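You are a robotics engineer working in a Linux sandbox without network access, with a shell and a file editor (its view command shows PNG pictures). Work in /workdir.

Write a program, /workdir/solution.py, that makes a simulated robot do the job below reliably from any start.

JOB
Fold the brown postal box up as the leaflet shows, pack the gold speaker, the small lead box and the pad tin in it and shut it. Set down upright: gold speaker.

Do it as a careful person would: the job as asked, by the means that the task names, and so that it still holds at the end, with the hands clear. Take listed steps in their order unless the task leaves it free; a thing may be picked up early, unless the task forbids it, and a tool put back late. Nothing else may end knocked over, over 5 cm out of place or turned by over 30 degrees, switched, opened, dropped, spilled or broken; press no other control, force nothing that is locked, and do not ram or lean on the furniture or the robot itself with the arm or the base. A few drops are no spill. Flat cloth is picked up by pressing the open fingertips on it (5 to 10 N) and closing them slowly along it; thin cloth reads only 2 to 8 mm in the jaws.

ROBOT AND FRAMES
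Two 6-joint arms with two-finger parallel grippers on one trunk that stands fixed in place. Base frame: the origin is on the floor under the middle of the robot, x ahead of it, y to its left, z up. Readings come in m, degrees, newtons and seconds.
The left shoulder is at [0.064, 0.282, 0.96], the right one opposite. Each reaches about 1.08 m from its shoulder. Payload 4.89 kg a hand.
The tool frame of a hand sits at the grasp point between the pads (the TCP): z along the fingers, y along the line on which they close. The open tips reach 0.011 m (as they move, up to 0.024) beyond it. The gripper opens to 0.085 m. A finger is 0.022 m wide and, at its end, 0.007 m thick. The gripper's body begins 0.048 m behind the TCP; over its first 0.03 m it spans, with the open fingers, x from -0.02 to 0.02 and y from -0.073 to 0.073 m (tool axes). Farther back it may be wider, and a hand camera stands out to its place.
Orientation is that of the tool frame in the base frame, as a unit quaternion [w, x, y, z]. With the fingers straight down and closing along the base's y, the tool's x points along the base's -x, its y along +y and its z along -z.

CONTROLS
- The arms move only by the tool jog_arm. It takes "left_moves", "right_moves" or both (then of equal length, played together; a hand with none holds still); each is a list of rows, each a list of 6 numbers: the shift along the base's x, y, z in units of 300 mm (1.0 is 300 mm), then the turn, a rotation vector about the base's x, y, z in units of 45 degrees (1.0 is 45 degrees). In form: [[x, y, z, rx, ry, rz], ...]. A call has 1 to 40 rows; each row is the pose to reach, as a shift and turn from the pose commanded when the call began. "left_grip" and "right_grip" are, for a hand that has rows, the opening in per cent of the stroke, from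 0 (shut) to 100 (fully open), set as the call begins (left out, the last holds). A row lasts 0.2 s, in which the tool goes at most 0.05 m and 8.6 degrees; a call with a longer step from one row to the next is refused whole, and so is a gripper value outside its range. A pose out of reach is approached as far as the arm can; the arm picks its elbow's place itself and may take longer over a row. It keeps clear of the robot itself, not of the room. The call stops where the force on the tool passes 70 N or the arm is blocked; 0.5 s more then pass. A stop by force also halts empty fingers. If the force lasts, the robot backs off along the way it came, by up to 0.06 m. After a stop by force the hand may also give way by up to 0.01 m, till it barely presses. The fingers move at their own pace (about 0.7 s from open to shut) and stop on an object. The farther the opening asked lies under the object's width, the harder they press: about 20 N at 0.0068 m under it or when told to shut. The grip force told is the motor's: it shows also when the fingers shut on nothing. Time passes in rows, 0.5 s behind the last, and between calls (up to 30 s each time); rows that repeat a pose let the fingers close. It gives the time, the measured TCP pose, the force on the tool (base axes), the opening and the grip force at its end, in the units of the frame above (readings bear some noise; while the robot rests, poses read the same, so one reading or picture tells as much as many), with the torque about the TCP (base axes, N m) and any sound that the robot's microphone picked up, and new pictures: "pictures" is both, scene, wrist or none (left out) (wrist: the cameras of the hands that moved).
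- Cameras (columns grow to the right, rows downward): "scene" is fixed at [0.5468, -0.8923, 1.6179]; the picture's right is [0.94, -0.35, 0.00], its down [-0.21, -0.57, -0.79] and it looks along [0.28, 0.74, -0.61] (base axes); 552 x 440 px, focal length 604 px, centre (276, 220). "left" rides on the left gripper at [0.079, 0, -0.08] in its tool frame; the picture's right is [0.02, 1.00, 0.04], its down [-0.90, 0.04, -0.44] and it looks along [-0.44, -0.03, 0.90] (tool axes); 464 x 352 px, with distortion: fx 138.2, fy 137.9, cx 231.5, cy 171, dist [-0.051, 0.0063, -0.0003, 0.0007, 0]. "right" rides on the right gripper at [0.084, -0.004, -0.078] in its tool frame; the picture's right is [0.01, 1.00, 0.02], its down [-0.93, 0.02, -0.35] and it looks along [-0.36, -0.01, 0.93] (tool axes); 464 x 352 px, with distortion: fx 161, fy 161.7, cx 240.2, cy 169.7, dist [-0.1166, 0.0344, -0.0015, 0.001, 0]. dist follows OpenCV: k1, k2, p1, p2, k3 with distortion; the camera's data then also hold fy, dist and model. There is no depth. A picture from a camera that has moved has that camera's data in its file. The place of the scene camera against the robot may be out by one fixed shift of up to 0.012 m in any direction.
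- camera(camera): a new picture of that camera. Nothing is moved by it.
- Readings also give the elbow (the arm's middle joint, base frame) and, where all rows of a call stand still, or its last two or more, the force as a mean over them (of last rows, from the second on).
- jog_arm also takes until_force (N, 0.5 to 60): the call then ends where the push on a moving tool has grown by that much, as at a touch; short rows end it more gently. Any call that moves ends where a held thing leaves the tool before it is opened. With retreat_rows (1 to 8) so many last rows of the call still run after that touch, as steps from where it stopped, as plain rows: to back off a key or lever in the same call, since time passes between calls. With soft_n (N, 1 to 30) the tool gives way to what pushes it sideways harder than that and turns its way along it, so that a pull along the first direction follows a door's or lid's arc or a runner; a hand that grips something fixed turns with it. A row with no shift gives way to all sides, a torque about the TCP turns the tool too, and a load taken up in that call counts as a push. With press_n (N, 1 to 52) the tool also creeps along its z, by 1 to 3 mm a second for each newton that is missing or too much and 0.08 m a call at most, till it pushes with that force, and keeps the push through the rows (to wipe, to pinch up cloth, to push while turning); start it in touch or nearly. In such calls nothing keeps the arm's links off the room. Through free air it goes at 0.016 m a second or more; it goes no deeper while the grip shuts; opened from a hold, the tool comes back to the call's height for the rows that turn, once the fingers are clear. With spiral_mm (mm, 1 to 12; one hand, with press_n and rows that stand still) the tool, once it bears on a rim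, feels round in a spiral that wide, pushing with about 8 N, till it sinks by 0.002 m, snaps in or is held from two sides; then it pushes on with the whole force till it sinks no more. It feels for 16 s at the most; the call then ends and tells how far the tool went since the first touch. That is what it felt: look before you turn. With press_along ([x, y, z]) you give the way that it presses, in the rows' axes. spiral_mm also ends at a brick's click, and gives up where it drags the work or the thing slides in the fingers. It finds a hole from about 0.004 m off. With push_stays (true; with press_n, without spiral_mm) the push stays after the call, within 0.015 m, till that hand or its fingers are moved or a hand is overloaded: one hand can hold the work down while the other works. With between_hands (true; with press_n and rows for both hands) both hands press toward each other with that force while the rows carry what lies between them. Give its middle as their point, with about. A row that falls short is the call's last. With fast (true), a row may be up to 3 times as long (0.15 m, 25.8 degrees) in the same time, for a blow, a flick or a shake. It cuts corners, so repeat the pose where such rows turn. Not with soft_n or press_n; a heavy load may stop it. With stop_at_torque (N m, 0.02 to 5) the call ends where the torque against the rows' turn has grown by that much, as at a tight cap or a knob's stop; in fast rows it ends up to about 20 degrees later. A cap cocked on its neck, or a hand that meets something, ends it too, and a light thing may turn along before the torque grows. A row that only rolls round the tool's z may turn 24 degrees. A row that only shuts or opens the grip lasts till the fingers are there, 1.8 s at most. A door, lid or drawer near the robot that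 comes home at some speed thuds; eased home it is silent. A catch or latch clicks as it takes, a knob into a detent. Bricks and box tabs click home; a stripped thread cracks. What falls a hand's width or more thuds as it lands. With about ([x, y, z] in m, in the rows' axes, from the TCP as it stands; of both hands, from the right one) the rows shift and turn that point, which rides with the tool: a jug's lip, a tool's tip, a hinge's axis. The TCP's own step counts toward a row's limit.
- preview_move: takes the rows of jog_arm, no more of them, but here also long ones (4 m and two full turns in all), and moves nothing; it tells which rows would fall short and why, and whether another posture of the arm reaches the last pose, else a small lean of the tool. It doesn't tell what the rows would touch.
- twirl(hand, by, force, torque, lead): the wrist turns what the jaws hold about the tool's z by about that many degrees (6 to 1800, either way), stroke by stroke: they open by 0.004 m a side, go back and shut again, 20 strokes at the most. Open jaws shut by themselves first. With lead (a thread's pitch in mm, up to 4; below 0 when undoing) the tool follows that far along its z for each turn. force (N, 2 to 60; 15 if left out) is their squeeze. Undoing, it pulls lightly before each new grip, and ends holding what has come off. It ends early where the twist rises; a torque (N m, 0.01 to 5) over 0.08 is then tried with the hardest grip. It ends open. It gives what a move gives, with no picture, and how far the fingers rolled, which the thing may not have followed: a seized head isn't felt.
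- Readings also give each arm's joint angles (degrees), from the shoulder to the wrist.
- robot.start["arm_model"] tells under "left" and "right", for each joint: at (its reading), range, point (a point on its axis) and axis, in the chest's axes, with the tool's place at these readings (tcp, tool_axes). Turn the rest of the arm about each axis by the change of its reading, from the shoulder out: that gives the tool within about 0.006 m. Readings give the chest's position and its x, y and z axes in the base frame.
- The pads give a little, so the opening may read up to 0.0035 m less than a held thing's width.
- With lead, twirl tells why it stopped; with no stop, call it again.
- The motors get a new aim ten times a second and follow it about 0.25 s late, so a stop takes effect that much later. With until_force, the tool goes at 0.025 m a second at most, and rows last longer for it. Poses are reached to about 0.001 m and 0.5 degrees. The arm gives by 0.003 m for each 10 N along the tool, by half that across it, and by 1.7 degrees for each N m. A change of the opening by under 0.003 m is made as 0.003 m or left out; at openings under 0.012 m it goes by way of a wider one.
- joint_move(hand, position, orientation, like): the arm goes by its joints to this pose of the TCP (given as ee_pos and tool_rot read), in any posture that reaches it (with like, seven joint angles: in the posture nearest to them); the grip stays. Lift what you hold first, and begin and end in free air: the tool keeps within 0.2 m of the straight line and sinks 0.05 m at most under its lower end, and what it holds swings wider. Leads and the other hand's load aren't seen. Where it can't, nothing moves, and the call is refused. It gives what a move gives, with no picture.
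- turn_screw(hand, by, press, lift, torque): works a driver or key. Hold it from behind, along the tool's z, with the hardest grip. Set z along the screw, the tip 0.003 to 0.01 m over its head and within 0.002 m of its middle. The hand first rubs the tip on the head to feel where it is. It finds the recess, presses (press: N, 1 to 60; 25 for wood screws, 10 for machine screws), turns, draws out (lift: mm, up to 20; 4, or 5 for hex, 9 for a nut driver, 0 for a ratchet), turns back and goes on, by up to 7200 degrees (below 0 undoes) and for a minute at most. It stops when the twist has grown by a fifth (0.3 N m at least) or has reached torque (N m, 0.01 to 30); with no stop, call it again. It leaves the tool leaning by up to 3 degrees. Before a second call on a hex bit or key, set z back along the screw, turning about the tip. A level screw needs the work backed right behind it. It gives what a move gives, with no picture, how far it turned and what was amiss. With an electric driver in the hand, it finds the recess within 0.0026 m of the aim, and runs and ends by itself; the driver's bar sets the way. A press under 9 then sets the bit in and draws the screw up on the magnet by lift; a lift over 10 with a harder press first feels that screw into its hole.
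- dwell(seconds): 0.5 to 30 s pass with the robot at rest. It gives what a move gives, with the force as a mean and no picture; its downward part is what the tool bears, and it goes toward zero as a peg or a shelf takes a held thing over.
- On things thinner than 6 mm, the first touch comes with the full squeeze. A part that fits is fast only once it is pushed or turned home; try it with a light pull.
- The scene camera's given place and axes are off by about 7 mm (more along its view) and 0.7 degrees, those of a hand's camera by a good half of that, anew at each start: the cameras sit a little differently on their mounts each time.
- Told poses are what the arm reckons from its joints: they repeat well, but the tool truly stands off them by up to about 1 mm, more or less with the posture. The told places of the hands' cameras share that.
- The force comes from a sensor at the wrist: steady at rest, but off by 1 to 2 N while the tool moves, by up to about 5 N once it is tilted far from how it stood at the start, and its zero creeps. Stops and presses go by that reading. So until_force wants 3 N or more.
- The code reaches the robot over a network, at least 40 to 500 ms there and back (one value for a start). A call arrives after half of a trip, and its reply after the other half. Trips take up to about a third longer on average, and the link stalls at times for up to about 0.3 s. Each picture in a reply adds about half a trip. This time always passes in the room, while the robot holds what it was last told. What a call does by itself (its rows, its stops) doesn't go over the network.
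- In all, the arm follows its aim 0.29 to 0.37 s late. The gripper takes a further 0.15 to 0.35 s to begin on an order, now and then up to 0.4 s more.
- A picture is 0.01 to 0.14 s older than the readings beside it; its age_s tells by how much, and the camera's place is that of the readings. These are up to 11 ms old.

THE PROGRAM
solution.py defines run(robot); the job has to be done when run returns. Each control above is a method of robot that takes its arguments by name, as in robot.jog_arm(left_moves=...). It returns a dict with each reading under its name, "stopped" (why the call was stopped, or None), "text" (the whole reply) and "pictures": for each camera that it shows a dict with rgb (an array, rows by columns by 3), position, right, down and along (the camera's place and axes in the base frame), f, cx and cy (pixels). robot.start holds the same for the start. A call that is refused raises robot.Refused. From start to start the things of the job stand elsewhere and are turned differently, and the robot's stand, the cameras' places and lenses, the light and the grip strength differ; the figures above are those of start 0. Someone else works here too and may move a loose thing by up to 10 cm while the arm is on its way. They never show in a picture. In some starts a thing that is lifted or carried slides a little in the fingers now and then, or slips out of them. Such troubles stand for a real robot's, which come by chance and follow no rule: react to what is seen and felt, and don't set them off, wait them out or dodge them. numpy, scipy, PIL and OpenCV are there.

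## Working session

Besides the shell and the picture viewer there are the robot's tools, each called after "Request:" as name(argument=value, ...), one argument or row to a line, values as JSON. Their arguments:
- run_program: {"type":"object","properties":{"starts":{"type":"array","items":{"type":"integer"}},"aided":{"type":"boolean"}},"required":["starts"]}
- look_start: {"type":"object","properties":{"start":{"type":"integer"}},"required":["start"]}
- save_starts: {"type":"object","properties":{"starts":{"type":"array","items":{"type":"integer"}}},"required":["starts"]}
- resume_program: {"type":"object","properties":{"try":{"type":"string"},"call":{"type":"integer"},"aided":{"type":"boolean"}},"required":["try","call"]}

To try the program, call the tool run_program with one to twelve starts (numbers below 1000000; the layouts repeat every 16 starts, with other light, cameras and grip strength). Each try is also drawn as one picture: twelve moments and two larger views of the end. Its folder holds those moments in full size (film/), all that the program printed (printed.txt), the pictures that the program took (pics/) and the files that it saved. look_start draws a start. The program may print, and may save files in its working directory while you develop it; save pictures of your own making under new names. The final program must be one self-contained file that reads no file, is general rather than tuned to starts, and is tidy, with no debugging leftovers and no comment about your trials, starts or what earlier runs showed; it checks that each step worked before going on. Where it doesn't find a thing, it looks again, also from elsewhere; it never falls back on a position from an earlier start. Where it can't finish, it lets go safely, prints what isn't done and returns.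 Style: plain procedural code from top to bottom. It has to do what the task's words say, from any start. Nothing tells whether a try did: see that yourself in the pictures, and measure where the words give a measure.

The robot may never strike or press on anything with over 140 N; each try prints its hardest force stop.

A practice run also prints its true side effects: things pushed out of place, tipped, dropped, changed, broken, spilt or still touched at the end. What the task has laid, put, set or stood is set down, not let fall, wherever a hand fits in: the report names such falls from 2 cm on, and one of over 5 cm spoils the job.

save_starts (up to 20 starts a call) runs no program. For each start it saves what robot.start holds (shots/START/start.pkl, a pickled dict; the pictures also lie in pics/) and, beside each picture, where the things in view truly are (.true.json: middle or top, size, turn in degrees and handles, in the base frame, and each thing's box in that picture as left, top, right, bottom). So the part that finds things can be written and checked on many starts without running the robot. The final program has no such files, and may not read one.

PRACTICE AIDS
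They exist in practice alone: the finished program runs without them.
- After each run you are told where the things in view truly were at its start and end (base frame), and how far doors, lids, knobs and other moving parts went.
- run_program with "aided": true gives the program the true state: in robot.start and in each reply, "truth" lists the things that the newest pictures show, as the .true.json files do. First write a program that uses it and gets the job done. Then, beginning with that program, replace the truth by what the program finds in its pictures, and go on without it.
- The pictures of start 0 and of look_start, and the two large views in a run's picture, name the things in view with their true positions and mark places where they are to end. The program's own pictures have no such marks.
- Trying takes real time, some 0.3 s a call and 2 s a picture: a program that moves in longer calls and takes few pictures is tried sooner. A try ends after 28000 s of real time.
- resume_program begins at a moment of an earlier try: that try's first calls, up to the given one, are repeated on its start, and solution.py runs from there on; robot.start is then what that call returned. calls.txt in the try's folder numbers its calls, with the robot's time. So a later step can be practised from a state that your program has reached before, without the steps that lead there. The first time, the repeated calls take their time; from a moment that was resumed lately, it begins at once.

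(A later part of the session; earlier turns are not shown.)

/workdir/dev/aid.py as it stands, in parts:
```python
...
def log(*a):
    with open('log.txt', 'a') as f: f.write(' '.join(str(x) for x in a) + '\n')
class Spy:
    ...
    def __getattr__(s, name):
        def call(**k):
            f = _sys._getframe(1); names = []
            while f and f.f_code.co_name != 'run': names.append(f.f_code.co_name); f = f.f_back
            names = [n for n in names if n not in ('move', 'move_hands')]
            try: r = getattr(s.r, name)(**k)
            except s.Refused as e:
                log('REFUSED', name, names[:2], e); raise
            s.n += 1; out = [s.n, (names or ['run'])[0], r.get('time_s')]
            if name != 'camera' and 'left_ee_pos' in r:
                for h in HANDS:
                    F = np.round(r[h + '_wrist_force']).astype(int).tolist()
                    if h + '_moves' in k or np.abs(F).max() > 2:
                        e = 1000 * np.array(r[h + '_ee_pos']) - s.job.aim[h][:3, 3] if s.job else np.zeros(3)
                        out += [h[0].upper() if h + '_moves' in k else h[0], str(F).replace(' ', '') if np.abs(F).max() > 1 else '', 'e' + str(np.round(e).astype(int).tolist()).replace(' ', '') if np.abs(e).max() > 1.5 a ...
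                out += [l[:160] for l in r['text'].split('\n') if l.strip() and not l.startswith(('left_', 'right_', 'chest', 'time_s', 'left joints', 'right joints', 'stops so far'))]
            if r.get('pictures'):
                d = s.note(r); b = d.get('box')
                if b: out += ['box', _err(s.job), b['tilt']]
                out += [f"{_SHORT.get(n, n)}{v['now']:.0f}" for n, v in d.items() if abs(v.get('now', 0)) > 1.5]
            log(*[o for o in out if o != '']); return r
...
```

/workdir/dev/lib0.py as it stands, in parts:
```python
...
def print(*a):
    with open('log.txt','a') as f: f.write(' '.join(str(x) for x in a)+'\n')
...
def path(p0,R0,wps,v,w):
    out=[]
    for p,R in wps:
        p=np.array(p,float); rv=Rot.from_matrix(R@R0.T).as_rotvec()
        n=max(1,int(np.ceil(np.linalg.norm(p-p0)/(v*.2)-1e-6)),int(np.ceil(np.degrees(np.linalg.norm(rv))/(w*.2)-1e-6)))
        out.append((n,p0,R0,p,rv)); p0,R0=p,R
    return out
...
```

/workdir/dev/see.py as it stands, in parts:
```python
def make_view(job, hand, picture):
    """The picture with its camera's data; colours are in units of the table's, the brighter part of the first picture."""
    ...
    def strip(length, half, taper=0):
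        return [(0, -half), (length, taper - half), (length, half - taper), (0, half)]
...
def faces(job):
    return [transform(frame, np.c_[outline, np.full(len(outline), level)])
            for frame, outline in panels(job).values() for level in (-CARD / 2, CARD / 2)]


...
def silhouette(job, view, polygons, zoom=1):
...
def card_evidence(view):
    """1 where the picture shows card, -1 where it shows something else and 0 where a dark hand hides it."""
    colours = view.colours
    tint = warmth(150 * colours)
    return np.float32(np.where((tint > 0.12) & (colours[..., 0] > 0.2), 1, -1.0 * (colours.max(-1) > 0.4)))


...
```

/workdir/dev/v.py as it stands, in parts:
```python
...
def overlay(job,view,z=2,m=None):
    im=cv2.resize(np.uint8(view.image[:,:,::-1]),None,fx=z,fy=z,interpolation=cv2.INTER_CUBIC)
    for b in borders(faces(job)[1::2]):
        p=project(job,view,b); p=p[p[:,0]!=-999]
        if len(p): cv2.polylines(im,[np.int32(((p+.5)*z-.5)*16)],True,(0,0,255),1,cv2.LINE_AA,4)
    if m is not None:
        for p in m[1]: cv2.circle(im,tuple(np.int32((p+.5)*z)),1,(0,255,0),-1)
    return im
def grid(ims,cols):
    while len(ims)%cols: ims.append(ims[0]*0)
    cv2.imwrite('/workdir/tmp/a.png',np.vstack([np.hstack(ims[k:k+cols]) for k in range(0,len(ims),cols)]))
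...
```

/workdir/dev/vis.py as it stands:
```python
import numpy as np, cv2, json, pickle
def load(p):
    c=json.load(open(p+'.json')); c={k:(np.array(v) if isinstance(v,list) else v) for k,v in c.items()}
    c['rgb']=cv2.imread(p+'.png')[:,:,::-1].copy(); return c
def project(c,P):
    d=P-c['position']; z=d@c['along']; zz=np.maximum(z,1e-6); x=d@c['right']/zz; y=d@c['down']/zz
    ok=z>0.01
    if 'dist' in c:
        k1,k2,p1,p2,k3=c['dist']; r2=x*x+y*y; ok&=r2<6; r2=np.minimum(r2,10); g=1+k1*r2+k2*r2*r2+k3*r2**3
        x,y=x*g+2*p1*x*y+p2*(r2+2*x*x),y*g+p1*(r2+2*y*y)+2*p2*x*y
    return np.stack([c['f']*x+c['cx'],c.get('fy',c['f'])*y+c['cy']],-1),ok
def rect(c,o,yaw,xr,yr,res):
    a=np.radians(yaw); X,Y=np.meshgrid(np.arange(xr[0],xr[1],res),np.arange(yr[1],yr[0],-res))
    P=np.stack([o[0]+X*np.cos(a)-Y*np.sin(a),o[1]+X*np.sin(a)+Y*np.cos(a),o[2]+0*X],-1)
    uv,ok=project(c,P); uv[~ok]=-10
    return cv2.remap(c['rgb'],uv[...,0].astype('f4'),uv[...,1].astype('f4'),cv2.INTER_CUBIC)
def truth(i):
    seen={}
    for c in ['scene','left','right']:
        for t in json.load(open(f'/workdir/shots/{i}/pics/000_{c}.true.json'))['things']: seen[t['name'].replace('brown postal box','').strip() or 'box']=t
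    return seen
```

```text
truly, at the end (base frame, m): brown postal box middle [0.543, 0.256, 0.743], turned -1.0 degrees; gold speaker middle [0.588, -0.179, 0.77], turned 41.0 degrees; brown postal box inside top [0.543, 0.258, 0.745], turned -1.0 degrees; small lead box middle [0.59, -0.11, 0.761], turned 18.0 degrees; pad tin middle [0.623, -0.049, 0.757], turned -42.0 degrees; brown postal box lid flap middle [0.548, 0.497, 0.861], turned to 10.7 degrees (shut 90.0, open 0.0); brown postal box wall top middle [0.542, 0.189, 0.803], turned to 84.5 degrees (shut 90.0, open 0.0); brown postal box lid middle [0.547, 0.431, 0.802], turned to 22.3 degrees (shut 90.0, open 0.0); brown postal box inner wall middle [0.542, 0.193, 0.774], turned to 94.8 degrees (shut 90.0, open 0.0); brown postal box front wall middle [0.542, 0.186, 0.773], turned to 89.5 degrees (shut 90.0, open 0.0); brown postal box right side middle [0.641, 0.254, 0.773], turned to 89.3 degrees (shut 90.0, open 0.0); brown postal box right lid wing middle [0.661, 0.431, 0.804], turned to 0.2 degrees (shut 90.0, open 0.0); brown postal box right back ear middle [0.614, 0.325, 0.773], turned to 81.2 degrees (shut 90.0, open 0.0); brown postal box left front ear middle [0.473, 0.191, 0.773], turned to 89.6 degrees (shut 90.0, open 0.0); brown postal box left side middle [0.445, 0.258, 0.773], turned to 89.1 degrees (shut 90.0, open 0.0); brown postal box left back ear middle [0.475, 0.329, 0.773], turned to 78.9 degrees (shut 90.0, open 0.0)
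truly, parts that move: brown postal box right back ear turns from 90 (shut) to 0 (open) degrees: 0 at the start, -37.7 to 154.2 on the way, 81.2 at the end; brown postal box left front ear turns from 90 (shut) to 0 (open) degrees: -0 at the start, -78 to 153.7 on the way, 89.6 at the end; brown postal box left side turns from 90 (shut) to 0 (open) degrees: -0 at the start, -0 to 160.9 on the way, 89.1 at the end; brown postal box front wall turns from 90 (shut) to 0 (open) degrees: -0 at the start, -2 to 91.1 on the way, 89.5 at the end; brown postal box wall top turns from 90 (shut) to 0 (open) degrees: -0 at the start, -0.6 to 94.6 on the way, 84.5 at the end; brown postal box right lid wing turns from 90 (shut) to 0 (open) degrees: 0 at the start, 0 to 0.2 on the way, 0.2 at the end; brown postal box right side turns from 90 (shut) to 0 (open) degrees: -0 at the start, -0 to 149.6 on the way, 89.3 at the end; brown postal box inner wall turns from 90 (shut) to 0 (open) degrees: 0 at the start, 0 to 121.3 on the way, 94.8 at the end
A move was cut short: out of reach, approached as far as the arm can: row 1 (row 1: joint 3 at its end (1 is at the shoulder); short by 0.015 m and 0.0 degrees)
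A move was cut short: out of reach, approached as far as the arm can: row 1 (row 1: joint 3 at its end (1 is at the shoulder); short by 0.016 m and 0.0 degrees)
Not done: fold the lid's wings and flap, stand the box on its floor, pack the gold speaker, pack the small lead box, pack the pad tin, shut the lid

start 35: the program ran to its end; ended at 538 s after 225 calls; force stops 0; side effects: none; picture: runs/041_start35/film.png
truly, at the start (base frame, m): brown postal box middle [0.506, 0.142, 0.738], turned -58.0 degrees; gold speaker middle [0.364, -0.133, 0.766], turned -70.0 degrees; brown postal box inside top [0.507, 0.143, 0.74], turned -58.0 degrees; small lead box middle [0.436, -0.16, 0.756], turned 12.0 degrees; pad tin middle [0.523, -0.15, 0.752], turned 6.0 degrees; spray bottle middle [0.839, -0.209, 0.872], turned -8.0 degrees; brown postal box left lid wing middle [0.601, 0.341, 0.738], turned to 0.0 degrees (shut 90.0, open 0.0); brown postal box lid middle [0.661, 0.239, 0.738], turned to -0.0 degrees (shut 90.0, open 0.0); brown postal box left back ear middle [0.514, 0.301, 0.738], turned to 0.0 degrees (shut 90.0, open 0.0); brown postal box back wall middle [0.586, 0.192, 0.738], turned to -0.0 degrees (shut 90.0, open 0.0); brown postal box lid flap middle [0.733, 0.284, 0.738], turned to -0.0 degrees (shut 90.0, open 0.0); order tray middle [0.43, -0.149, 0.743], turned 77.0 degrees; brown postal box left side middle [0.436, 0.253, 0.738], turned to -0.0 degrees (shut 90.0, open 0.0); brown postal box right lid wing middle [0.726, 0.14, 0.738], turned to 0.0 degrees (shut 90.0, open 0.0); brown postal box right front ear middle [0.497, -0.018, 0.738], turned to -0.0 degrees (shut 90.0, open 0.0); brown postal box right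 back ear middle [0.652, 0.079, 0.738], turned to 0.0 degrees (shut 90.0, open 0.0)
truly, at the end (base frame, m): brown postal box middle [0.564, 0.182, 0.77], turned -2.0 degrees; gold speaker middle [0.364, -0.133, 0.766], turned -70.0 degrees; brown postal box inside top [0.564, 0.184, 0.77], turned -2.0 degrees; small lead box middle [0.436, -0.16, 0.756], turned 12.0 degrees; pad tin middle [0.523, -0.15, 0.752], turned 6.0 degrees; brown postal box wall top middle [0.563, 0.156, 0.851], turned to 90.4 degrees (shut 90.0, open 0.0); brown postal box front wall middle [0.563, 0.139, 0.827], turned to 89.5 degrees (shut 90.0, open 0.0); brown postal box inner wall middle [0.563, 0.145, 0.824], turned to 88.9 degrees (shut 90.0, open 0.0); brown postal box right side middle [0.666, 0.193, 0.796], turned to 89.4 degrees (shut 90.0, open 0.0); brown postal box lid flap middle [0.572, 0.44, 0.755], turned to 13.2 degrees (shut 90.0, open 0.0); brown postal box lid middle [0.57, 0.357, 0.743], turned to 4.3 degrees (shut 90.0, open 0.0); brown postal box left side middle [0.463, 0.199, 0.796], turned to 89.4 degrees (shut 90.0, open 0.0); brown postal box right back ear middle [0.639, 0.25, 0.764], turned to 83.9 degrees (shut 90.0, open 0.0); brown postal box right lid wing middle [0.688, 0.356, 0.743], turned to 0.1 degrees (shut 90.0, open 0.0); brown postal box left back ear middle [0.494, 0.255, 0.764], turned to 83.9 degrees (shut 90.0, open 0.0); brown postal box back wall middle [0.567, 0.268, 0.738], turned to 28.9 degrees (shut 90.0, open 0.0)
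truly, parts that move: brown postal box left lid wing turns from 90 (shut) to 0 (open) degrees: 0 at the start, 0 to 0.1 on the way, 0.1 at the end; brown postal box lid turns from 90 (shut) to 0 (open) degrees: -0 at the start, -0.1 to 12.2 on the way, 4.3 at the end; brown postal box left back ear turns from 90 (shut) to 0 (open) degrees: 0 at the start, -71.3 to 153.1 on the way, 83.9 at the end; brown postal box back wall turns from 90 (shut) to 0 (open) degrees: -0 at the start, -1 to 84.6 on the way, 28.9 at the end; brown postal box lid flap turns from 90 (shut) to 0 (open) degrees: -0 at the start, -20.3 to 55.4 on the way, 13.2 at the end; brown postal box left side turns from 90 (shut) to 0 (open) degrees: -0 at the start, -0 to 159 on the way, 89.4 at the end; brown postal box right lid wing turns from 90 (shut) to 0 (open) degrees: 0 at the start, 0 to 0.1 on the way, 0.1 at the end; brown postal box right front ear turns from 90 (shut) to 0 (open) degrees: -0 at the start, -69.5 to 152.8 on the way, 89.6 at the end
Not done: fold the lid's wings and flap, stand the box on its floor, pack the gold speaker, pack the small lead box, pack the pad tin, shut the lid
```

```bash
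cd /workdir; for s in 37 45 47 44 32 40 41 33 34 46 42 35; do echo -n "$s: "; grep -E "^== .*AGAIN|^# locate|^== " runs/041_start$s/log.txt | sed -E 's/# locate /d/; s/== ([0-9]+) .* call ([0-9]+) ?(A?).*/[\1\3@\2]/' | tr '\n' ' '; echo; done; python3 dev/l.py 041_start45 195 212
```

```text
37: [0@0] d5 [1@20] d1 d3 [2@30] d0 [3@63] d2 [4@106] d8 [5@147] [6@170] dinf d1 [6A@184] dinf d0 [6A@198] dinf d0 [6A@212] dinf d0 
45: [0@0] d2 [1@21] d1 d10 [2@31] d1 [3@63] d2 [4@106] d7 [5@151] [6@172] dinf d1 [6A@186] dinf d0 [6A@200] dinf d0 [6A@214] dinf d1 
47: [0@0] d7 [1@22] d1 d4 [2@33] d2 [3@66] d1 [4@109] d5 [5@150] [6@173] dinf d0 [6A@187] dinf d0 [6A@201] dinf d1 [6A@215] dinf d0 
44: [0@0] d1 [1@20] d1 d3 d1 d148 [1A@40] [2@40] d1 [3@72] d1 [4@119] d4 [5@159] [6@180] dinf d169 [6A@194] d17 [6A@203] d170 [6A@215] dinf d135 
32: [0@0] d4 [1@21] d0 d43 d1 d25 d0 d21 d0 d5 [2@61] d0 [3@93] d3 [4@138] d5 [4A@167] d2 [4A@179] d91 d90 [4A@191] d97 d97 
40: [0@0] d5 [1@20] d1 d7 [2@31] d1 [3@64] d4 [4@111] d7 [5@152] [6@173] dinf d1 [6A@187] dinf d0 [6A@201] dinf d0 [6A@215] dinf d0 
41: [0@0] d1 [1@21] d1 d5 [2@31] d1 [3@63] d2 [4@108] d7 [5@153] [6@175] dinf d2 [6A@189] dinf d0 [6A@203] dinf d0 [6A@217] dinf d0 
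33: [0@0] d6 [1@21] d1 d6 [2@32] d1 [3@64] d2 [4@107] d5 [5@152] [6@174] dinf d3 [6A@188] dinf d1 [6A@202] dinf d1 [6A@216] dinf d1 
34: [0@0] d6 [1@22] d1 d3 d1 d4 [2@42] d0 [3@74] d3 [4@119] d5 [5@167] [6@189] dinf d190 [6A@203] dinf d42 [6A@217] dinf d141 [6A@231] dinf d22 
46: [0@0] d3 [1@21] d1 d6 [2@32] d0 [3@64] d2 [4@109] d5 [5@147] [6@167] dinf d3 [6A@181] dinf d130 [6A@195] dinf d130 [6A@209] dinf d1 
42: [0@0] d6 [1@21] d1 d6 d0 d6 [2@41] d0 [3@109] d9 [4@159] d7 [5@202] [6@223] dinf d196 [6A@237] dinf d34 [6A@251] d42 [6A@262] d52 
35: [0@0] d3 [1@20] d1 d2 [2@30] d0 [3@62] d3 [4@107] d4 [5@146] [6@169] dinf d149 [6A@183] dinf d148 [6A@197] dinf d153 [6A@211] dinf d153 

##### 041_start45
```

```bash
cd /workdir && cat dev/l.py dev/p.py dev/v.py; sed -n '/^== 6/,$p' runs/041_start45/log.txt | head -24
```

```text
"""l.py run[_startN] [from_step [to_step]] [s]: compact log; s = summary only"""
import sys,re,glob
a=[x for x in sys.argv[2:] if x.isdigit()]; lo=int(a[0]) if a else 0; hi=int(a[1]) if len(a)>1 else 99; brief='s' in sys.argv
for d in sorted(glob.glob(f'/workdir/runs/{sys.argv[1]}'+('' if 'start' in sys.argv[1] else '_*'))):
    last={}; lb=None; out='\n##### '+d.split('/')[-1]; k=0; prev=''
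    for l in open(d+'/log.txt'):
        l=l.rstrip(); add=''
        if l.startswith('=='): k=int(l.split()[1]); add='\n'+l; prev=''
        elif l.startswith('#'): add=' #'+l[2:].replace('search_box','S').replace('fit_box','F').replace('read_fold','R').replace('spot_item','I').replace('locate ','d').replace('gold speaker','G').replace('small lead box','B').replace('pad tin','T').replace("'",'')
        elif ' None ' in l or l.endswith('None'):
            m=re.search(r'box (\[.*?\] \S+)',l); s=''
            if m and m[1]!=lb: lb=m[1]; s+=' '+re.sub(' 0$','',lb)
            for n,v in re.findall(r' ([a-z]+)(-?\d+)(?= |$)',l):
                if abs(int(v)-last.get(n,0))>1: last[n]=int(v); s+=f' {n}{v}'
            add=' >'+s if s else ''
        else:
            w=l.split(); odd=re.search('stopped|short|heard|reach|REFUSED|left the',l); big=max([abs(int(v)) for f in re.findall(r'[LRlr] \[([-0-9,]*)\]',l) for v in f.split(',')]+[0])
            if odd or big>42 or not brief and (w[1]!='travel' or re.search(r'[LR] \[[-0-9,]*([6-9]|\d\d)',l)):
                t=l if 'h' in sys.argv[2:] else re.sub(r' [lr] \[[-0-9,]*\]','',l); t=re.sub(r'stopped in row.*held thing left.*','LEFT',t).replace('the commanded pose is now the measured one','')
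                add=('; '+' '.join(t.split()[3:]) if w[1]==prev and not odd else '\n'+t); prev=w[1]
        if lo<=k<=hi: out+=add
    print(out)
"""p.py cols scale run:call[:x0,y0,x1,y1] ... : pictures by camera call number (or fN for film)"""
import sys,cv2,numpy as np,glob,os
cols=int(sys.argv[1]); sc=float(sys.argv[2]); ims=[]; run=None
for a in sys.argv[3:]:
    a=a.split(':')
    if '_' in a[0]: r=a.pop(0).split('_'); run=f'/workdir/runs/{int(r[0]):03d}_start{r[1]}'
    n=a[0]
    if n[0]=='f': f=glob.glob(f'{run}/film/{int(n[1:]):02d}_*.png')[0]; lab=os.path.basename(f)[:-4]
    else:
        cams=[int(l.split()[0]) for l in open(run+'/calls.txt') if l.strip().endswith('camera')]; P=[p for p in sorted(glob.glob(run+'/pics/*.png')) if '/000_' not in p]
        cams=cams[len(cams)-len(P):]; k=min(range(len(cams)),key=lambda k:abs(cams[k]-int(n))); f=P[k]; lab=f'call{cams[k]} '+os.path.basename(f)[:-4]
    im=cv2.imread(f)
    if a[1:]: x0,y0,x1,y1=map(int,a[1].split(',')); im=im[y0:y1,x0:x1]
    im=cv2.resize(im,(int(464*sc),int(352*sc)),interpolation=cv2.INTER_CUBIC if sc*464>im.shape[1] else cv2.INTER_AREA); cv2.putText(im,run[23:]+' '+lab,(3,14),0,.45,(0,0,255)); ims.append(im)
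while len(ims)%cols: ims.append(ims[0]*0)
cv2.imwrite('/workdir/tmp/a.png',np.vstack([np.hstack(ims[k:k+cols]) for k in range(0,len(ims),cols)]))
import sys,pickle,json,time; sys.path.insert(0,'/workdir/dev')
import vis
exec(''.join(open(f'/workdir/dev/{n}.py').read() for n in ('core','see','steps','flow')))
HALF=0.5
_H = [61, 63, 59.5, 58.5, 64.5, 63.5, 59.5, 62.5, 60, 58.5, 59, 58, 59.5, 61, 59, 63.5]
np.set_printoptions(precision=2,suppress=True,linewidth=200)
def tjob(i):
    b=vis.truth(i)['box']; job=SimpleNamespace(L=b['size'][0]*1000,W=b['size'][1]*1000,H=_H[i%16],mount={h:np.zeros(6) for h in HANDS},folds={}); set_size(job,job.L,job.W,job.H)
    job.box=shift(b['centre'][0]*1000,b['centre'][1]*1000,(b['centre'][2]*1000-1.5+sum(b['foot_top_z'])*1000-3)/3)@turn('z',b['yaw']); return job
def start_views(i):
    p=pickle.load(open(f'/workdir/shots/{i}/start.pkl','rb'))['pictures']; return {h:make_view(h,p[h]) for h in p}
def overlay(job,view,z=2,m=None):
    im=cv2.resize(np.uint8(view.image[:,:,::-1]),None,fx=z,fy=z,interpolation=cv2.INTER_CUBIC)
    for b in borders(faces(job)[1::2]):
        p=project(job,view,b); p=p[p[:,0]!=-999]
        if len(p): cv2.polylines(im,[np.int32(((p+.5)*z-.5)*16)],True,(0,0,255),1,cv2.LINE_AA,4)
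    if m is not None:
        for p in m[1]: cv2.circle(im,tuple(np.int32((p+.5)*z)),1,(0,255,0),-1)
    return im
def grid(ims,cols):
    while len(ims)%cols: ims.append(ims[0]*0)
    cv2.imwrite('/workdir/tmp/a.png',np.vstack([np.hstack(ims[k:k+cols]) for k in range(0,len(ims),cols)]))
import glob,os
def run_views(d):
    out=[]; J=SimpleNamespace(white={})
    for p in sorted(glob.glob(f'/workdir/runs/{d}/pics/*.png')):
        n,h=os.path.basename(p)[:-4].split('_')
        if int(n) and h!='scene': v=make_view(J,h,vis.load(p[:-4])); v.n=int(n); v.path=p[:-4]; out.append(v)
    return out
def balanced(v): return v.colours
== 6 fold the lid's wings and flap call 172 
173 jog 459.2 L
174 jog 461.9 R o40.4
175 jog 464.1 R
176 jog 470.2 R [2,-1,0] o0.0
177 jog 473.8 R [2,-1,0]
178 jog 475.9 R [-3,-5,15] e[0,0,8]
179 jog 477.6 R [-6,-8,26] e[0,0,15]
180 jog 479.0 R [4,1,23] e[4,2,15]
181 photograph None box [1,-13,-39,-0.3] 34 b34 rbe85 nbe86 lid flap18 rs90 ns90 i87 t92 f90 rfe90 nfe90
# search_box 0.20
# locate inf
182 jog 482.4 L o85.2 R [0,-1,2]
183 jog 484.6 L R [2,-1,-1]
184 jog 488.5 L o85.2 R o85.2
185 photograph None box [1,-13,-39,-0.3] 33 f90 t92 i87 rfe90 nfe90 rbe85 rs90 b34 lid flap18 nbe86 ns90
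186 photograph None box [1,-13,-39,-0.3] 33 f90 t92 i87 rfe90 nfe90 rbe85 rs90 b34 lid flap18
# search_box 0.92
# fit_box 279 [-0,-13,-39,-0.3] 90,79,83,88,80,99,97,90,90,16,34,34
# locate 1
== 6 fold the lid's wings and flap call 186 AGAIN
187 jog 494.4 L
188 jog 497.4 R o40.0
189 jog 498.9 R
```

```bash
cd /workdir && python3 dev/p.py 3 1 41_45:172 181 185 186 41_35:182 183; diff <(grep -n "140, 270\|140, 90" old/flow.py) <(grep -n "140, 270\|140, 90" dev/flow.py); grep -n -A12 "def crease_back" old/flow.py; grep -n -A16 "def fold_lid_edges" old/flow.py
```

```text
0a1,2
> 192:    return raise_back(job) and read_fold(job, look_down(job, "left", 0, 400, 140, 270), "back", 30) > 12
> 196:    travel(job, "left", above_box(job, "left", 0, 400, 140, 270))
183:def crease_back(job):
184-    draw_near(job)
185-    done = raise_back(job) or raise_back(job)
186-    job.folds["flap"] = 16
187-    peek(job)
188-    return done
189-
190-
191-def fold_lid_edges(job):
192-    move(job, "right", [wall_grip(job)], 40, rest=4)
193-    peek(job)
194-    if not hold_down(job, "right", 0, job.W / 2 + job.H + 20, 25, raised=60):
195-        return False
191:def fold_lid_edges(job):
192-    move(job, "right", [wall_grip(job)], 40, rest=4)
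193-    peek(job)
194-    if not hold_down(job, "right", 0, job.W / 2 + job.H + 20, 25, raised=60):
195-        return False
196-    peek(job)
197-    for side in -1, 1:
198-        frame = crease_frame(job, side * (job.L / 2 - 5), job.W / 2 + job.H + 0.67 * job.lid, 90 - 90 * side)
199-        if not fold_panel(job, ("wing", side), frame, 90 * side, job.flap, 180, 6, -14 * side):
200-            return False
201-    return fold_panel(job, "flap", crease_frame(job, -45, job.W / 2 + job.H + job.lid, 90), 90, job.flap, 103, 30)
202-
203-
204-def find_items(job, name, last):
205-    """Looks for an item where it was last, then over the rest of the table; gives the feet of all items seen with it."""
206-    edge = -read_map(job.depth, np.zeros((1, 3)))[0]
207-    for x, y in last + [(edge + depth, y) for depth in (220, 360) for y in (-150, -330, 30, 200)]:
```

View /workdir/tmp/a.png

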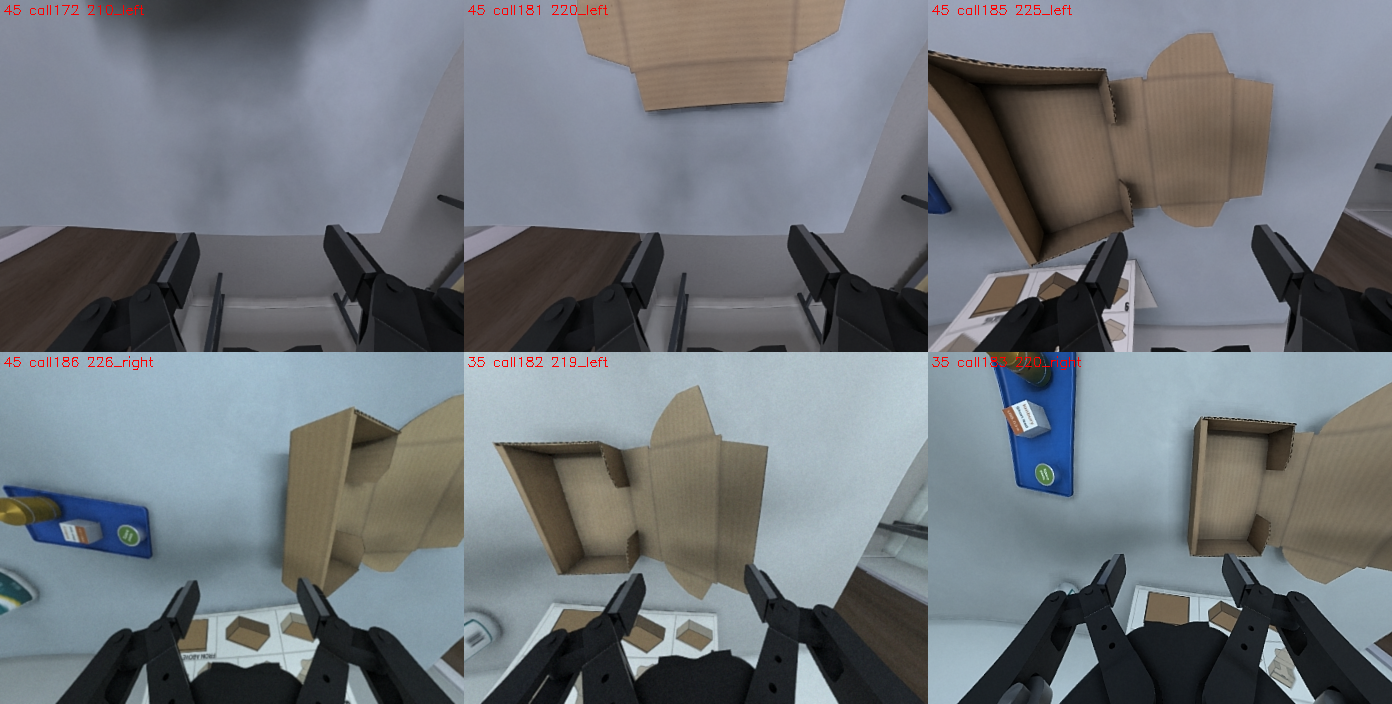

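```bash
cd /workdir && sed -i "s/if n not in ('move', 'move_hands')/if n not in ('move', 'move_hands', 'jog')/" dev/aid.py; python3 dev/l.py 041_start44 5 5 h; python3 dev/l.py 041_start34 5 5 h;  python3 dev/l.py 041_start45 5 5 h; python3 dev/l.py 040_start28 5 5 h | head -30; diff <(sed -n '/^def raise_back/,/^def shut/p' old/steps.py) <(sed -n '/^def raise_back/,/^def shut/p' dev/steps.py)
```

```text
##### 041_start44
== 5 raise the back wall call 159
160 jog 347.1 R [-2,0,-1] e[1,1,4] o9.6g23; R [-2,7,15] e[0,2,8]; L [-2,2,0] r [-1,5,16]; L o85.1 r [-1,3,17]; L [0,1,6] e[-1,1,2] r [-2,3,16]; L [0,2,3] r [-2,3,15]; L [-1,5,2] e[-1,2,1] r [-1,2,16]; L [-2,8,1] e[-1,3,1] r [-1,1,16]; L [-2,6,3] e[-1,2,1] r [-1,-7,16]; L r [-1,-6,16]; L [-1,2,2] o40.0 r [-1,-6,16]; L [-1,3,2] r [-1,-5,17]; L [0,0,2] o3.2g18 r [-1,-2,16]; L [1,-6,3] e[0,-3,-1] r [-1,2,15]; L [-1,2,-2] r [-3,0,13] > [1,-2,-4,-0.1] 4 t89 i92 flap-25 l27 rbe89; L r [0,3,13]; L o85.1 r [0,3,12]; L r [0,1,12]; L r [-1,1,12] > [2,0,0,-0.1] rbe82 b22 flap12 #R back 35

##### 041_start34
== 5 raise the back wall call 167
168 jog 359.2 R o9.2g23; R; L; L o85.3; L [-2,2,8] e[0,1,2]; L [-1,2,4]; L [0,3,4]; L [0,7,3] e[0,2,0] r [2,-5,0]; L [-1,10,3] e[0,3,0] r [2,-7,1]; L [-3,10,7] e[0,3,2] r [3,-11,0]; L; L [1,3,0] o39.6; L [1,4,0]; L [2,2,1] o3.2g18; L [2,-2,1] r [0,6,-1]; L [2,3,-2] > [1,-0,-7,-0.7] 2 i89 t92 flap-24 l25 b79 rbe89; L [1,2,0]; L [1,2,0] o85.3; L [1,2,0]; L > [-0,-0,-4,0.3] 1 rbe83 b24 flap12 #R back 30

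##### 041_start45
== 5 raise the back wall call 151
152 jog 403.0 R o9.6g39; R; L e[0,0,-2]; L o85.2; L [-2,1,7] e[0,1,2]; L [0,2,3]; L [0,4,3] r [1,-3,0]; L [-2,7,2] e[0,2,0] r [1,-6,1]; L [-2,8,5] e[0,3,2] r [3,-8,1]; L; L [0,-3,1] o40.0; L [0,-2,1]; L [0,-5,2] o2.9g34; L [1,-10,2] e[0,-2,-2] r [-1,7,0]; L [2,2,-4] r [-1,-2,3] > [2,-1,-4,-0.3] 2 i86 flap-18 l6 b90 rbe90 nbe90; L [1,-5,-1] r [0,3,1]; L o85.2; L; L > [1,0,-0,-0.3] rbe86 flap18 b36 nbe86 #R back 35

##### 040_start28
== 5 raise the back wall call 164
165 draw_near 353.8 R o9.5g27; R [1,2,7] e[0,1,4]
169 press 363.4 L [-2,2,7] e[-1,1,2] r [2,0,6]
170 lift_edge 364.5 L [-1,2,7] r [-2,0,6]
171 press 366.1 L [-1,5,4] e[-1,2,1] r [-1,-1,6]; L [-2,8,4] e[-1,3,1] r [-1,-2,6]
173 lift_edge 370.7 L [-4,9,5] e[-2,2,1] r [2,-10,8]; L e[-1,0,-2] r [1,-3,7]
175 raise_back 373.9 L o39.9 r [0,-2,7]; L r [-2,-1,7]; L [-1,-3,2] e[-2,-2,-1] o2.7g22 r [0,2,5]
178 press 379.6 L [0,-9,2] e[-2,-3,-2] r [1,7,4]
179 raise_back 384.8 L [-1,2,-4] e[-2,1,-1] r [0,-1,7] > [1,-3,-5,-0.2] 4 i92 t89 flap-24 l22 rbe89; L [-1,-4,-2] r [0,2,6]; L o84.8 r [-2,0,5]; L r [-2,-1,6] > [-0,-1,-0,-0.2] i94 t87 rbe83 b26 flap13
```

```bash
cd /workdir && python3 dev/l.py 041_start44 1 1 h; python3 dev/l.py 041_start32 1 1 h;  python3 dev/l.py 041_start32 4 4 h; python3 dev/l.py 041_start42 2 3 | cut -c1-900
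```

```text
##### 041_start44
== 1 lay it ready call 20
21 jog 37.8 L o0.0 R o0.0 > [1,1,0,-0.1] #S 0.55 #F 294 [1,1,0,-0.2] #d1; L [-1,0,2] R; L R; L R; L R; L o85.1 R o85.1 > [-1,1,0,0.8] #S 0.95 #F 558 [0,0,0,-0.2] #d3; L o0.0 R o0.0 > [0,0,0,-0.2] #S 0.55 #F 323 [0,-0,0,-0.2] #d1; L R [-1,0,2]
35 jog 66.7 L [0,-1,2] e[-5,-5,0] R e[-4,-4,1] stopped in row 31 (left hand): the force on the tool passed its limit at 90 N (the readings are from after the stop); ; L R; L R; L o85.1 R o85.1 > [-50,-39,0,-49.2] #S 0.90 #F 671 [1,1,0,-0.2] #d148
== 1 lay it ready call 40 AGAIN

##### 041_start32
== 1 lay it ready call 21
22 jog 39.6 L o0.0 R o0.0 > [-0,0,-0,-0.1] #S 0.60 #F 322 [-0,0,-0,-0.1] #d0; L R; L R [3,-1,3] e[1,0,2]; L R; L R [0,0,-2]; L o85.1 R o84.7 > [-22,14,-0,10.0] #S 0.96 #F 564 [0,1,-0,0.3] #d43; L o0.0 R o0.0 > [0,1,-0,0.3] #S 0.56 #F 285 [-0,1,-0,0.1] #d1; L R; L R [2,0,2]; L R; L R; L o84.7 R o85.1 > [-11,11,-0,4.8] #S 0.96 #F 538 [-0,0,-0,-0.5] #d25; L o0.0 R o0.0 > [-0,0,-0,-0.5] #S 0.56 #F 282 [-0,0,-0,-0.7] #d0; L R; L R; L R; L R; L o85.1 R o85.1 > [-10,8,-0,3.9] #S 0.96 #F 539 [0,-0,-0,-0.2] #d21; L o0.0 R o0.0 > [0,-0,-0,-0.2] #S 0.53 #F 256 [0,-0,-0,-0.1] #d0; L R; L [1,-1,4] e[0,0,2] R; L R; L R; L o85.1 R o85.1 > [-4,-0,-0,0.1] #S 0.95 #F 506 [1,-0,-0,0.1] #d5

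##### 041_start32
== 4 roll and lock the front wall call 138
139 jog 292.0 L r [2,-1,27]; L [-1,0,2] o0.0 r [2,-1,28]; L [-1,0,2] r [2,-1,27]; L [-7,-3,24] e[0,0,10] r [4,0,26]; L [-9,-3,32] e[0,0,13] r [5,0,26]; L [2,0,30] e[4,1,13] r [4,0,26]; l [0,0,31] R [0,0,-2]; l [0,0,31] R e[1,0,-2] > [-2,2,-0,1.1] ns86 rs84 nfe82 rfe82 #S 0.71 #F 173 [-0,0,-0,-0.1] 86,78,82,84,77,83 #d5; l [1,-1,31] R e[1,0,-2] o84.7; l [2,0,30] R [-4,-2,7] e[1,0,2]; l [1,0,30] R [-2,-2,4]; l [1,0,30] R [-2,-4,4]; l [1,0,30] R [-3,-8,5] e[1,-3,0]; l [1,2,30] R [-2,-11,5] e[1,-4,1]; l [0,1,31] R; l [0,1,31] R [-1,-3,3]; l [0,1,31] R [0,-2,0] e[-1,-2,-2]; l [0,2,31] R e[1,0,-2]; l [1,0,31] R e[0,0,-2] o0.0; l [1,0,31] R [-1,-2,-2] e[1,0,-2]; l [1,0,31] R e[1,0,-2] o58.4; l [1,0,30] R [-1,2,4] e[1,1,2]; l [0,0,31] R [0,0,4] o47.9g2; l [1,0,31] R [0,0,6] e[1,1,3] o40.9g3; l [1,0,30] R [-1,0,13] e[1,2,7] o33.6g2
165 jog 349.2 l [1,0,30] R [0,-1,18] e[1,0,13] o28.3g8 right hand out of reach, approached as far as the arm can: row 1 (row 1: joint 3 at its end (1 is at the shoulder); short by 0.003 m and 3.0 degrees); L [-1,-1,4] R o44.1
167 jog 353.6 L e[0,0,-22] R e[-3,-2,-38] right hand out of reach, approached as far as the arm can: row 4 (row 4: joint 3 at its end (1 is at the shoulder); short by 0.013 m and 0.0 degrees)
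== 4 roll and lock the front wall call 167 AGAIN
168 jog 354.8 L [-1,0,2]; L o0.0; L; L [-7,-2,24] e[0,0,10]; L [-9,-2,32] e[0,0,13]; L [4,0,28] e[3,1,13]
174 jog 363.3 l [3,0,29] R e[-1,-1,-18] right hand out of reach, approached as far as the arm can: row 1 (row 1: joint 3 at its end (1 is at the shoulder); short by 0.02 m and 0.0 degrees); L R o58.8; L R e[-2,-1,0]; L o85.1 R o85.1 > [2,0,-0,-0.1] i52 t23 f50 #S 0.79 #F 299 [-0,0,-0,-0.4] 85,78,80,83,80,81 #d2
== 4 roll and lock the front wall call 179 AGAIN
180 jog 376.9 L [-1,0,2] o0.0; L [-1,0,2]; L [-6,-2,23] e[0,0,10]; L [-9,-3,34] e[0,0,14]; L [4,0,31] e[3,2,14]; l [3,-1,31] R > [-0,-1,-0,-0.4] ns84 #S 0.46 #F 45 [10,89,-0,-0.0] 89,101,80,90,80,81 #d91; L [-1,0,2] R o85.1; L R; L o85.1 R o85.1 > [10,89,-0,-0.0] #S 0.80 #F 354 [1,-0,-0,-0.1] 84,101,82,85,82,78 #d90
== 4 roll and lock the front wall call 191 AGAIN
192 jog 401.8 L [-1,0,2] o0.0; L [-2,0,2]; L [-7,-2,23] e[0,0,10]; L [-7,-4,33] e[0,0,13]; L [0,0,32] e[2,2,14]; l [0,0,31] R > [-0,-0,-0,-0.1] #S 0.46 #F 14 [-9,53,-0,-25.3] 75,92,82,85,82,78 #d97; L [-1,0,2] R o85.1; L [-1,0,2] R; L o85.1 R o85.1 > [-8,53,-0,-25.3] #S 0.76 #F 334 [1,-0,-0,-0.1] 84,92,82,84,81,77 #d97

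##### 041_start42
== 2 raise the sides call 41
42 jog 76.0 R o0.0; R; R [-3,-4,18] e[0,0,10]; R [-6,-5,30] e[0,0,15]; R [3,3,27] e[3,2,15] > [-0,-0,-0,-0.4] #S 0.93 #F 256 [-0,-0,-0,-0.4] #d0; L o85.3; L; L; L [-2,0,0]; L [-7,-1,1] e[-3,0,-1]; L [-7,2,4] e[-3,0,2]; L; L o0.0; L [-4,1,12] e[0,0,4]; L; L; L > [-0,-0,-0,0.6] ns84 nfe-34 nbe-34 #R (side, -1) 0; L o85.3; L; L; L; L; L; L; L; L; L; L; L o0.0; L [-8,1,13] e[-3,0,5]; L; L; L > [6,-0,-0,-1.4] ns92 nfe-40 nbe-40 #R (side, -1) 0; L o85.3; L; L; L; L; L; L; L; L; L; L; L o0.0; L [-10,4,15] e[-2,1,5]; L; L; L > [6,1,-0,-2.4] ns94 nfe-43 nbe-42 #R (side, -1) 90; L o85.3; L [1,0,6] e[0,0,2]; L; L [1,0,2]; L [2,1,1]; L [2,1,1]; L [9,-1,-1] e[2,0,1]; L [9,-1,5] e[3,0,4]; L; L o0.0; L [1,0,19] e[1,0,8]; L; L; L > [6,-0,-0,-2.4] rfe-16 rs80 rbe-16 #R (side, 1) 90
== 3 turn the ears in call 109
110 jog 200.9 L o56.4; L [-2,-1,2] o9.5g2
112 jog 205.7 L [1,2,0] e[-16,64,2] LEFT; R [-4,-3,33] e[1,1,15]; L [-5,3,3] e[-2,0,1]
115 jog 213.1 L e[16,-38,-2] LEFT; R [-5,-3,34] e[1,1,15]; L; L [1,6,0] e[0,2,0] o3.7g20; L o18.0; L; L o56.1; L o8.2; L [2,-4,4] e[0,-2,1]
124 jog 235.4 L e[-16,-36,-3] LEFT; R [2,-2,32] e[2,1,15]; L; L [2,-7,0] e[0,-2,1] o3.1g20; L o18.0; R e[0,0,-2]; R e[0,0,-2] o0.0; R; R [-6,-2,24] e[0,0,9]; R [1,2,22] e[3,1,9]; L; L > [5,2,-0,-1.4] rbe82 nbe79 rs74 ns83 #S 0.95 #F 331 [-0,-1,-0,0.4] 84,76,-42,74,81,-16 #d9; L o56.1; L o8.8; L; L; L [1,-7,1] e[0,-2,1] o3.7g20; L o18.0; L; L o56.1; L o8.5; L [-5,-4,0] e[-2,-1,0]
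147 jog 286.7 L e[16,36,-1] LEFT; R [2,2,21] e[3,1,10]; L; L o2.7g20; L o18.0; L; L o0.0; L [4,1,0]; L; L; L o0.0; L [-6,4,1] e[-2,1,0]; L
```

```bash
cd /workdir && cat >> dev/v.py <<'E'
def state(d,k):
    _,n,s=pickle.load(open(f'/workdir/runs/{d}/state{k}.pkl','rb')); return SimpleNamespace(**s)
def view_at(job,d,call):
    run=f'/workdir/runs/{d}'
    cams=[int(l.split()[0]) for l in open(run+'/calls.txt') if l.strip().endswith('camera')]; P=[p for p in sorted(glob.glob(run+'/pics/*.png')) if '/000_' not in p]
    cams=cams[len(cams)-len(P):]; k=min(range(len(cams)),key=lambda k:abs(cams[k]-call)); f=P[k]
    return make_view(job,f[:-4].split('_')[-1],vis.load(f[:-4]))
def photo_calls(d,step,again=None):
    out=[];k=-1;n=-1
    for l in open(f'/workdir/runs/{d}/log.txt'):
        if l.startswith('=='): k=int(l.split()[1]); n+=k==step
        elif k==step and again in (None,n) and (' photograph ' in l or ' peek ' in l): out.append(int(l.split()[0]))
    return out
E
cat > tmp/c.py <<'E'
import sys; sys.path.insert(0,'dev')
from v import *
d='041_start42'; job=state(d,2); ims=[]
c=photo_calls(d,2); print(c)
v=view_at(job,d,c[1]); job.folds={('side',-1):84}
ims+=[overlay(job,v,1), np.uint8(127+127*np.dstack([card_evidence(v)]*3))]
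ev=card_evidence(v)
for a in range(0,130,10):
    job.folds['side',-1]=a; print(a,np.sum(silhouette(job,v,faces(job))*ev),end='; ')
d='041_start44'; job=state(d,1); c=photo_calls(d,1); print(c)
for k in c[4:8]: ims.append(np.uint8(view_at(job,d,k).image[:,:,::-1]))
grid(ims,3)
E
python3 tmp/c.py; ls runs/041_start44/film
```

```text
[47, 60, 77, 94, 109]
0 36055.0; 10 35924.0; 20 35767.0; 30 35657.0; 40 35607.0; 50 35625.0; 60 35725.0; 70 35841.0; 80 35934.0; 90 35771.0; 100 35291.0; 110 35049.0; 120 35066.0; [22, 23, 29, 30, 32, 33, 39, 40]
00_0s.png
01_28s.png
02_53s.png
03_74s.png
04_99s.png
05_133s.png
06_164s.png
07_207s.png
08_259s.png
09_312s.png
10_402s.png
11_478s.png
```

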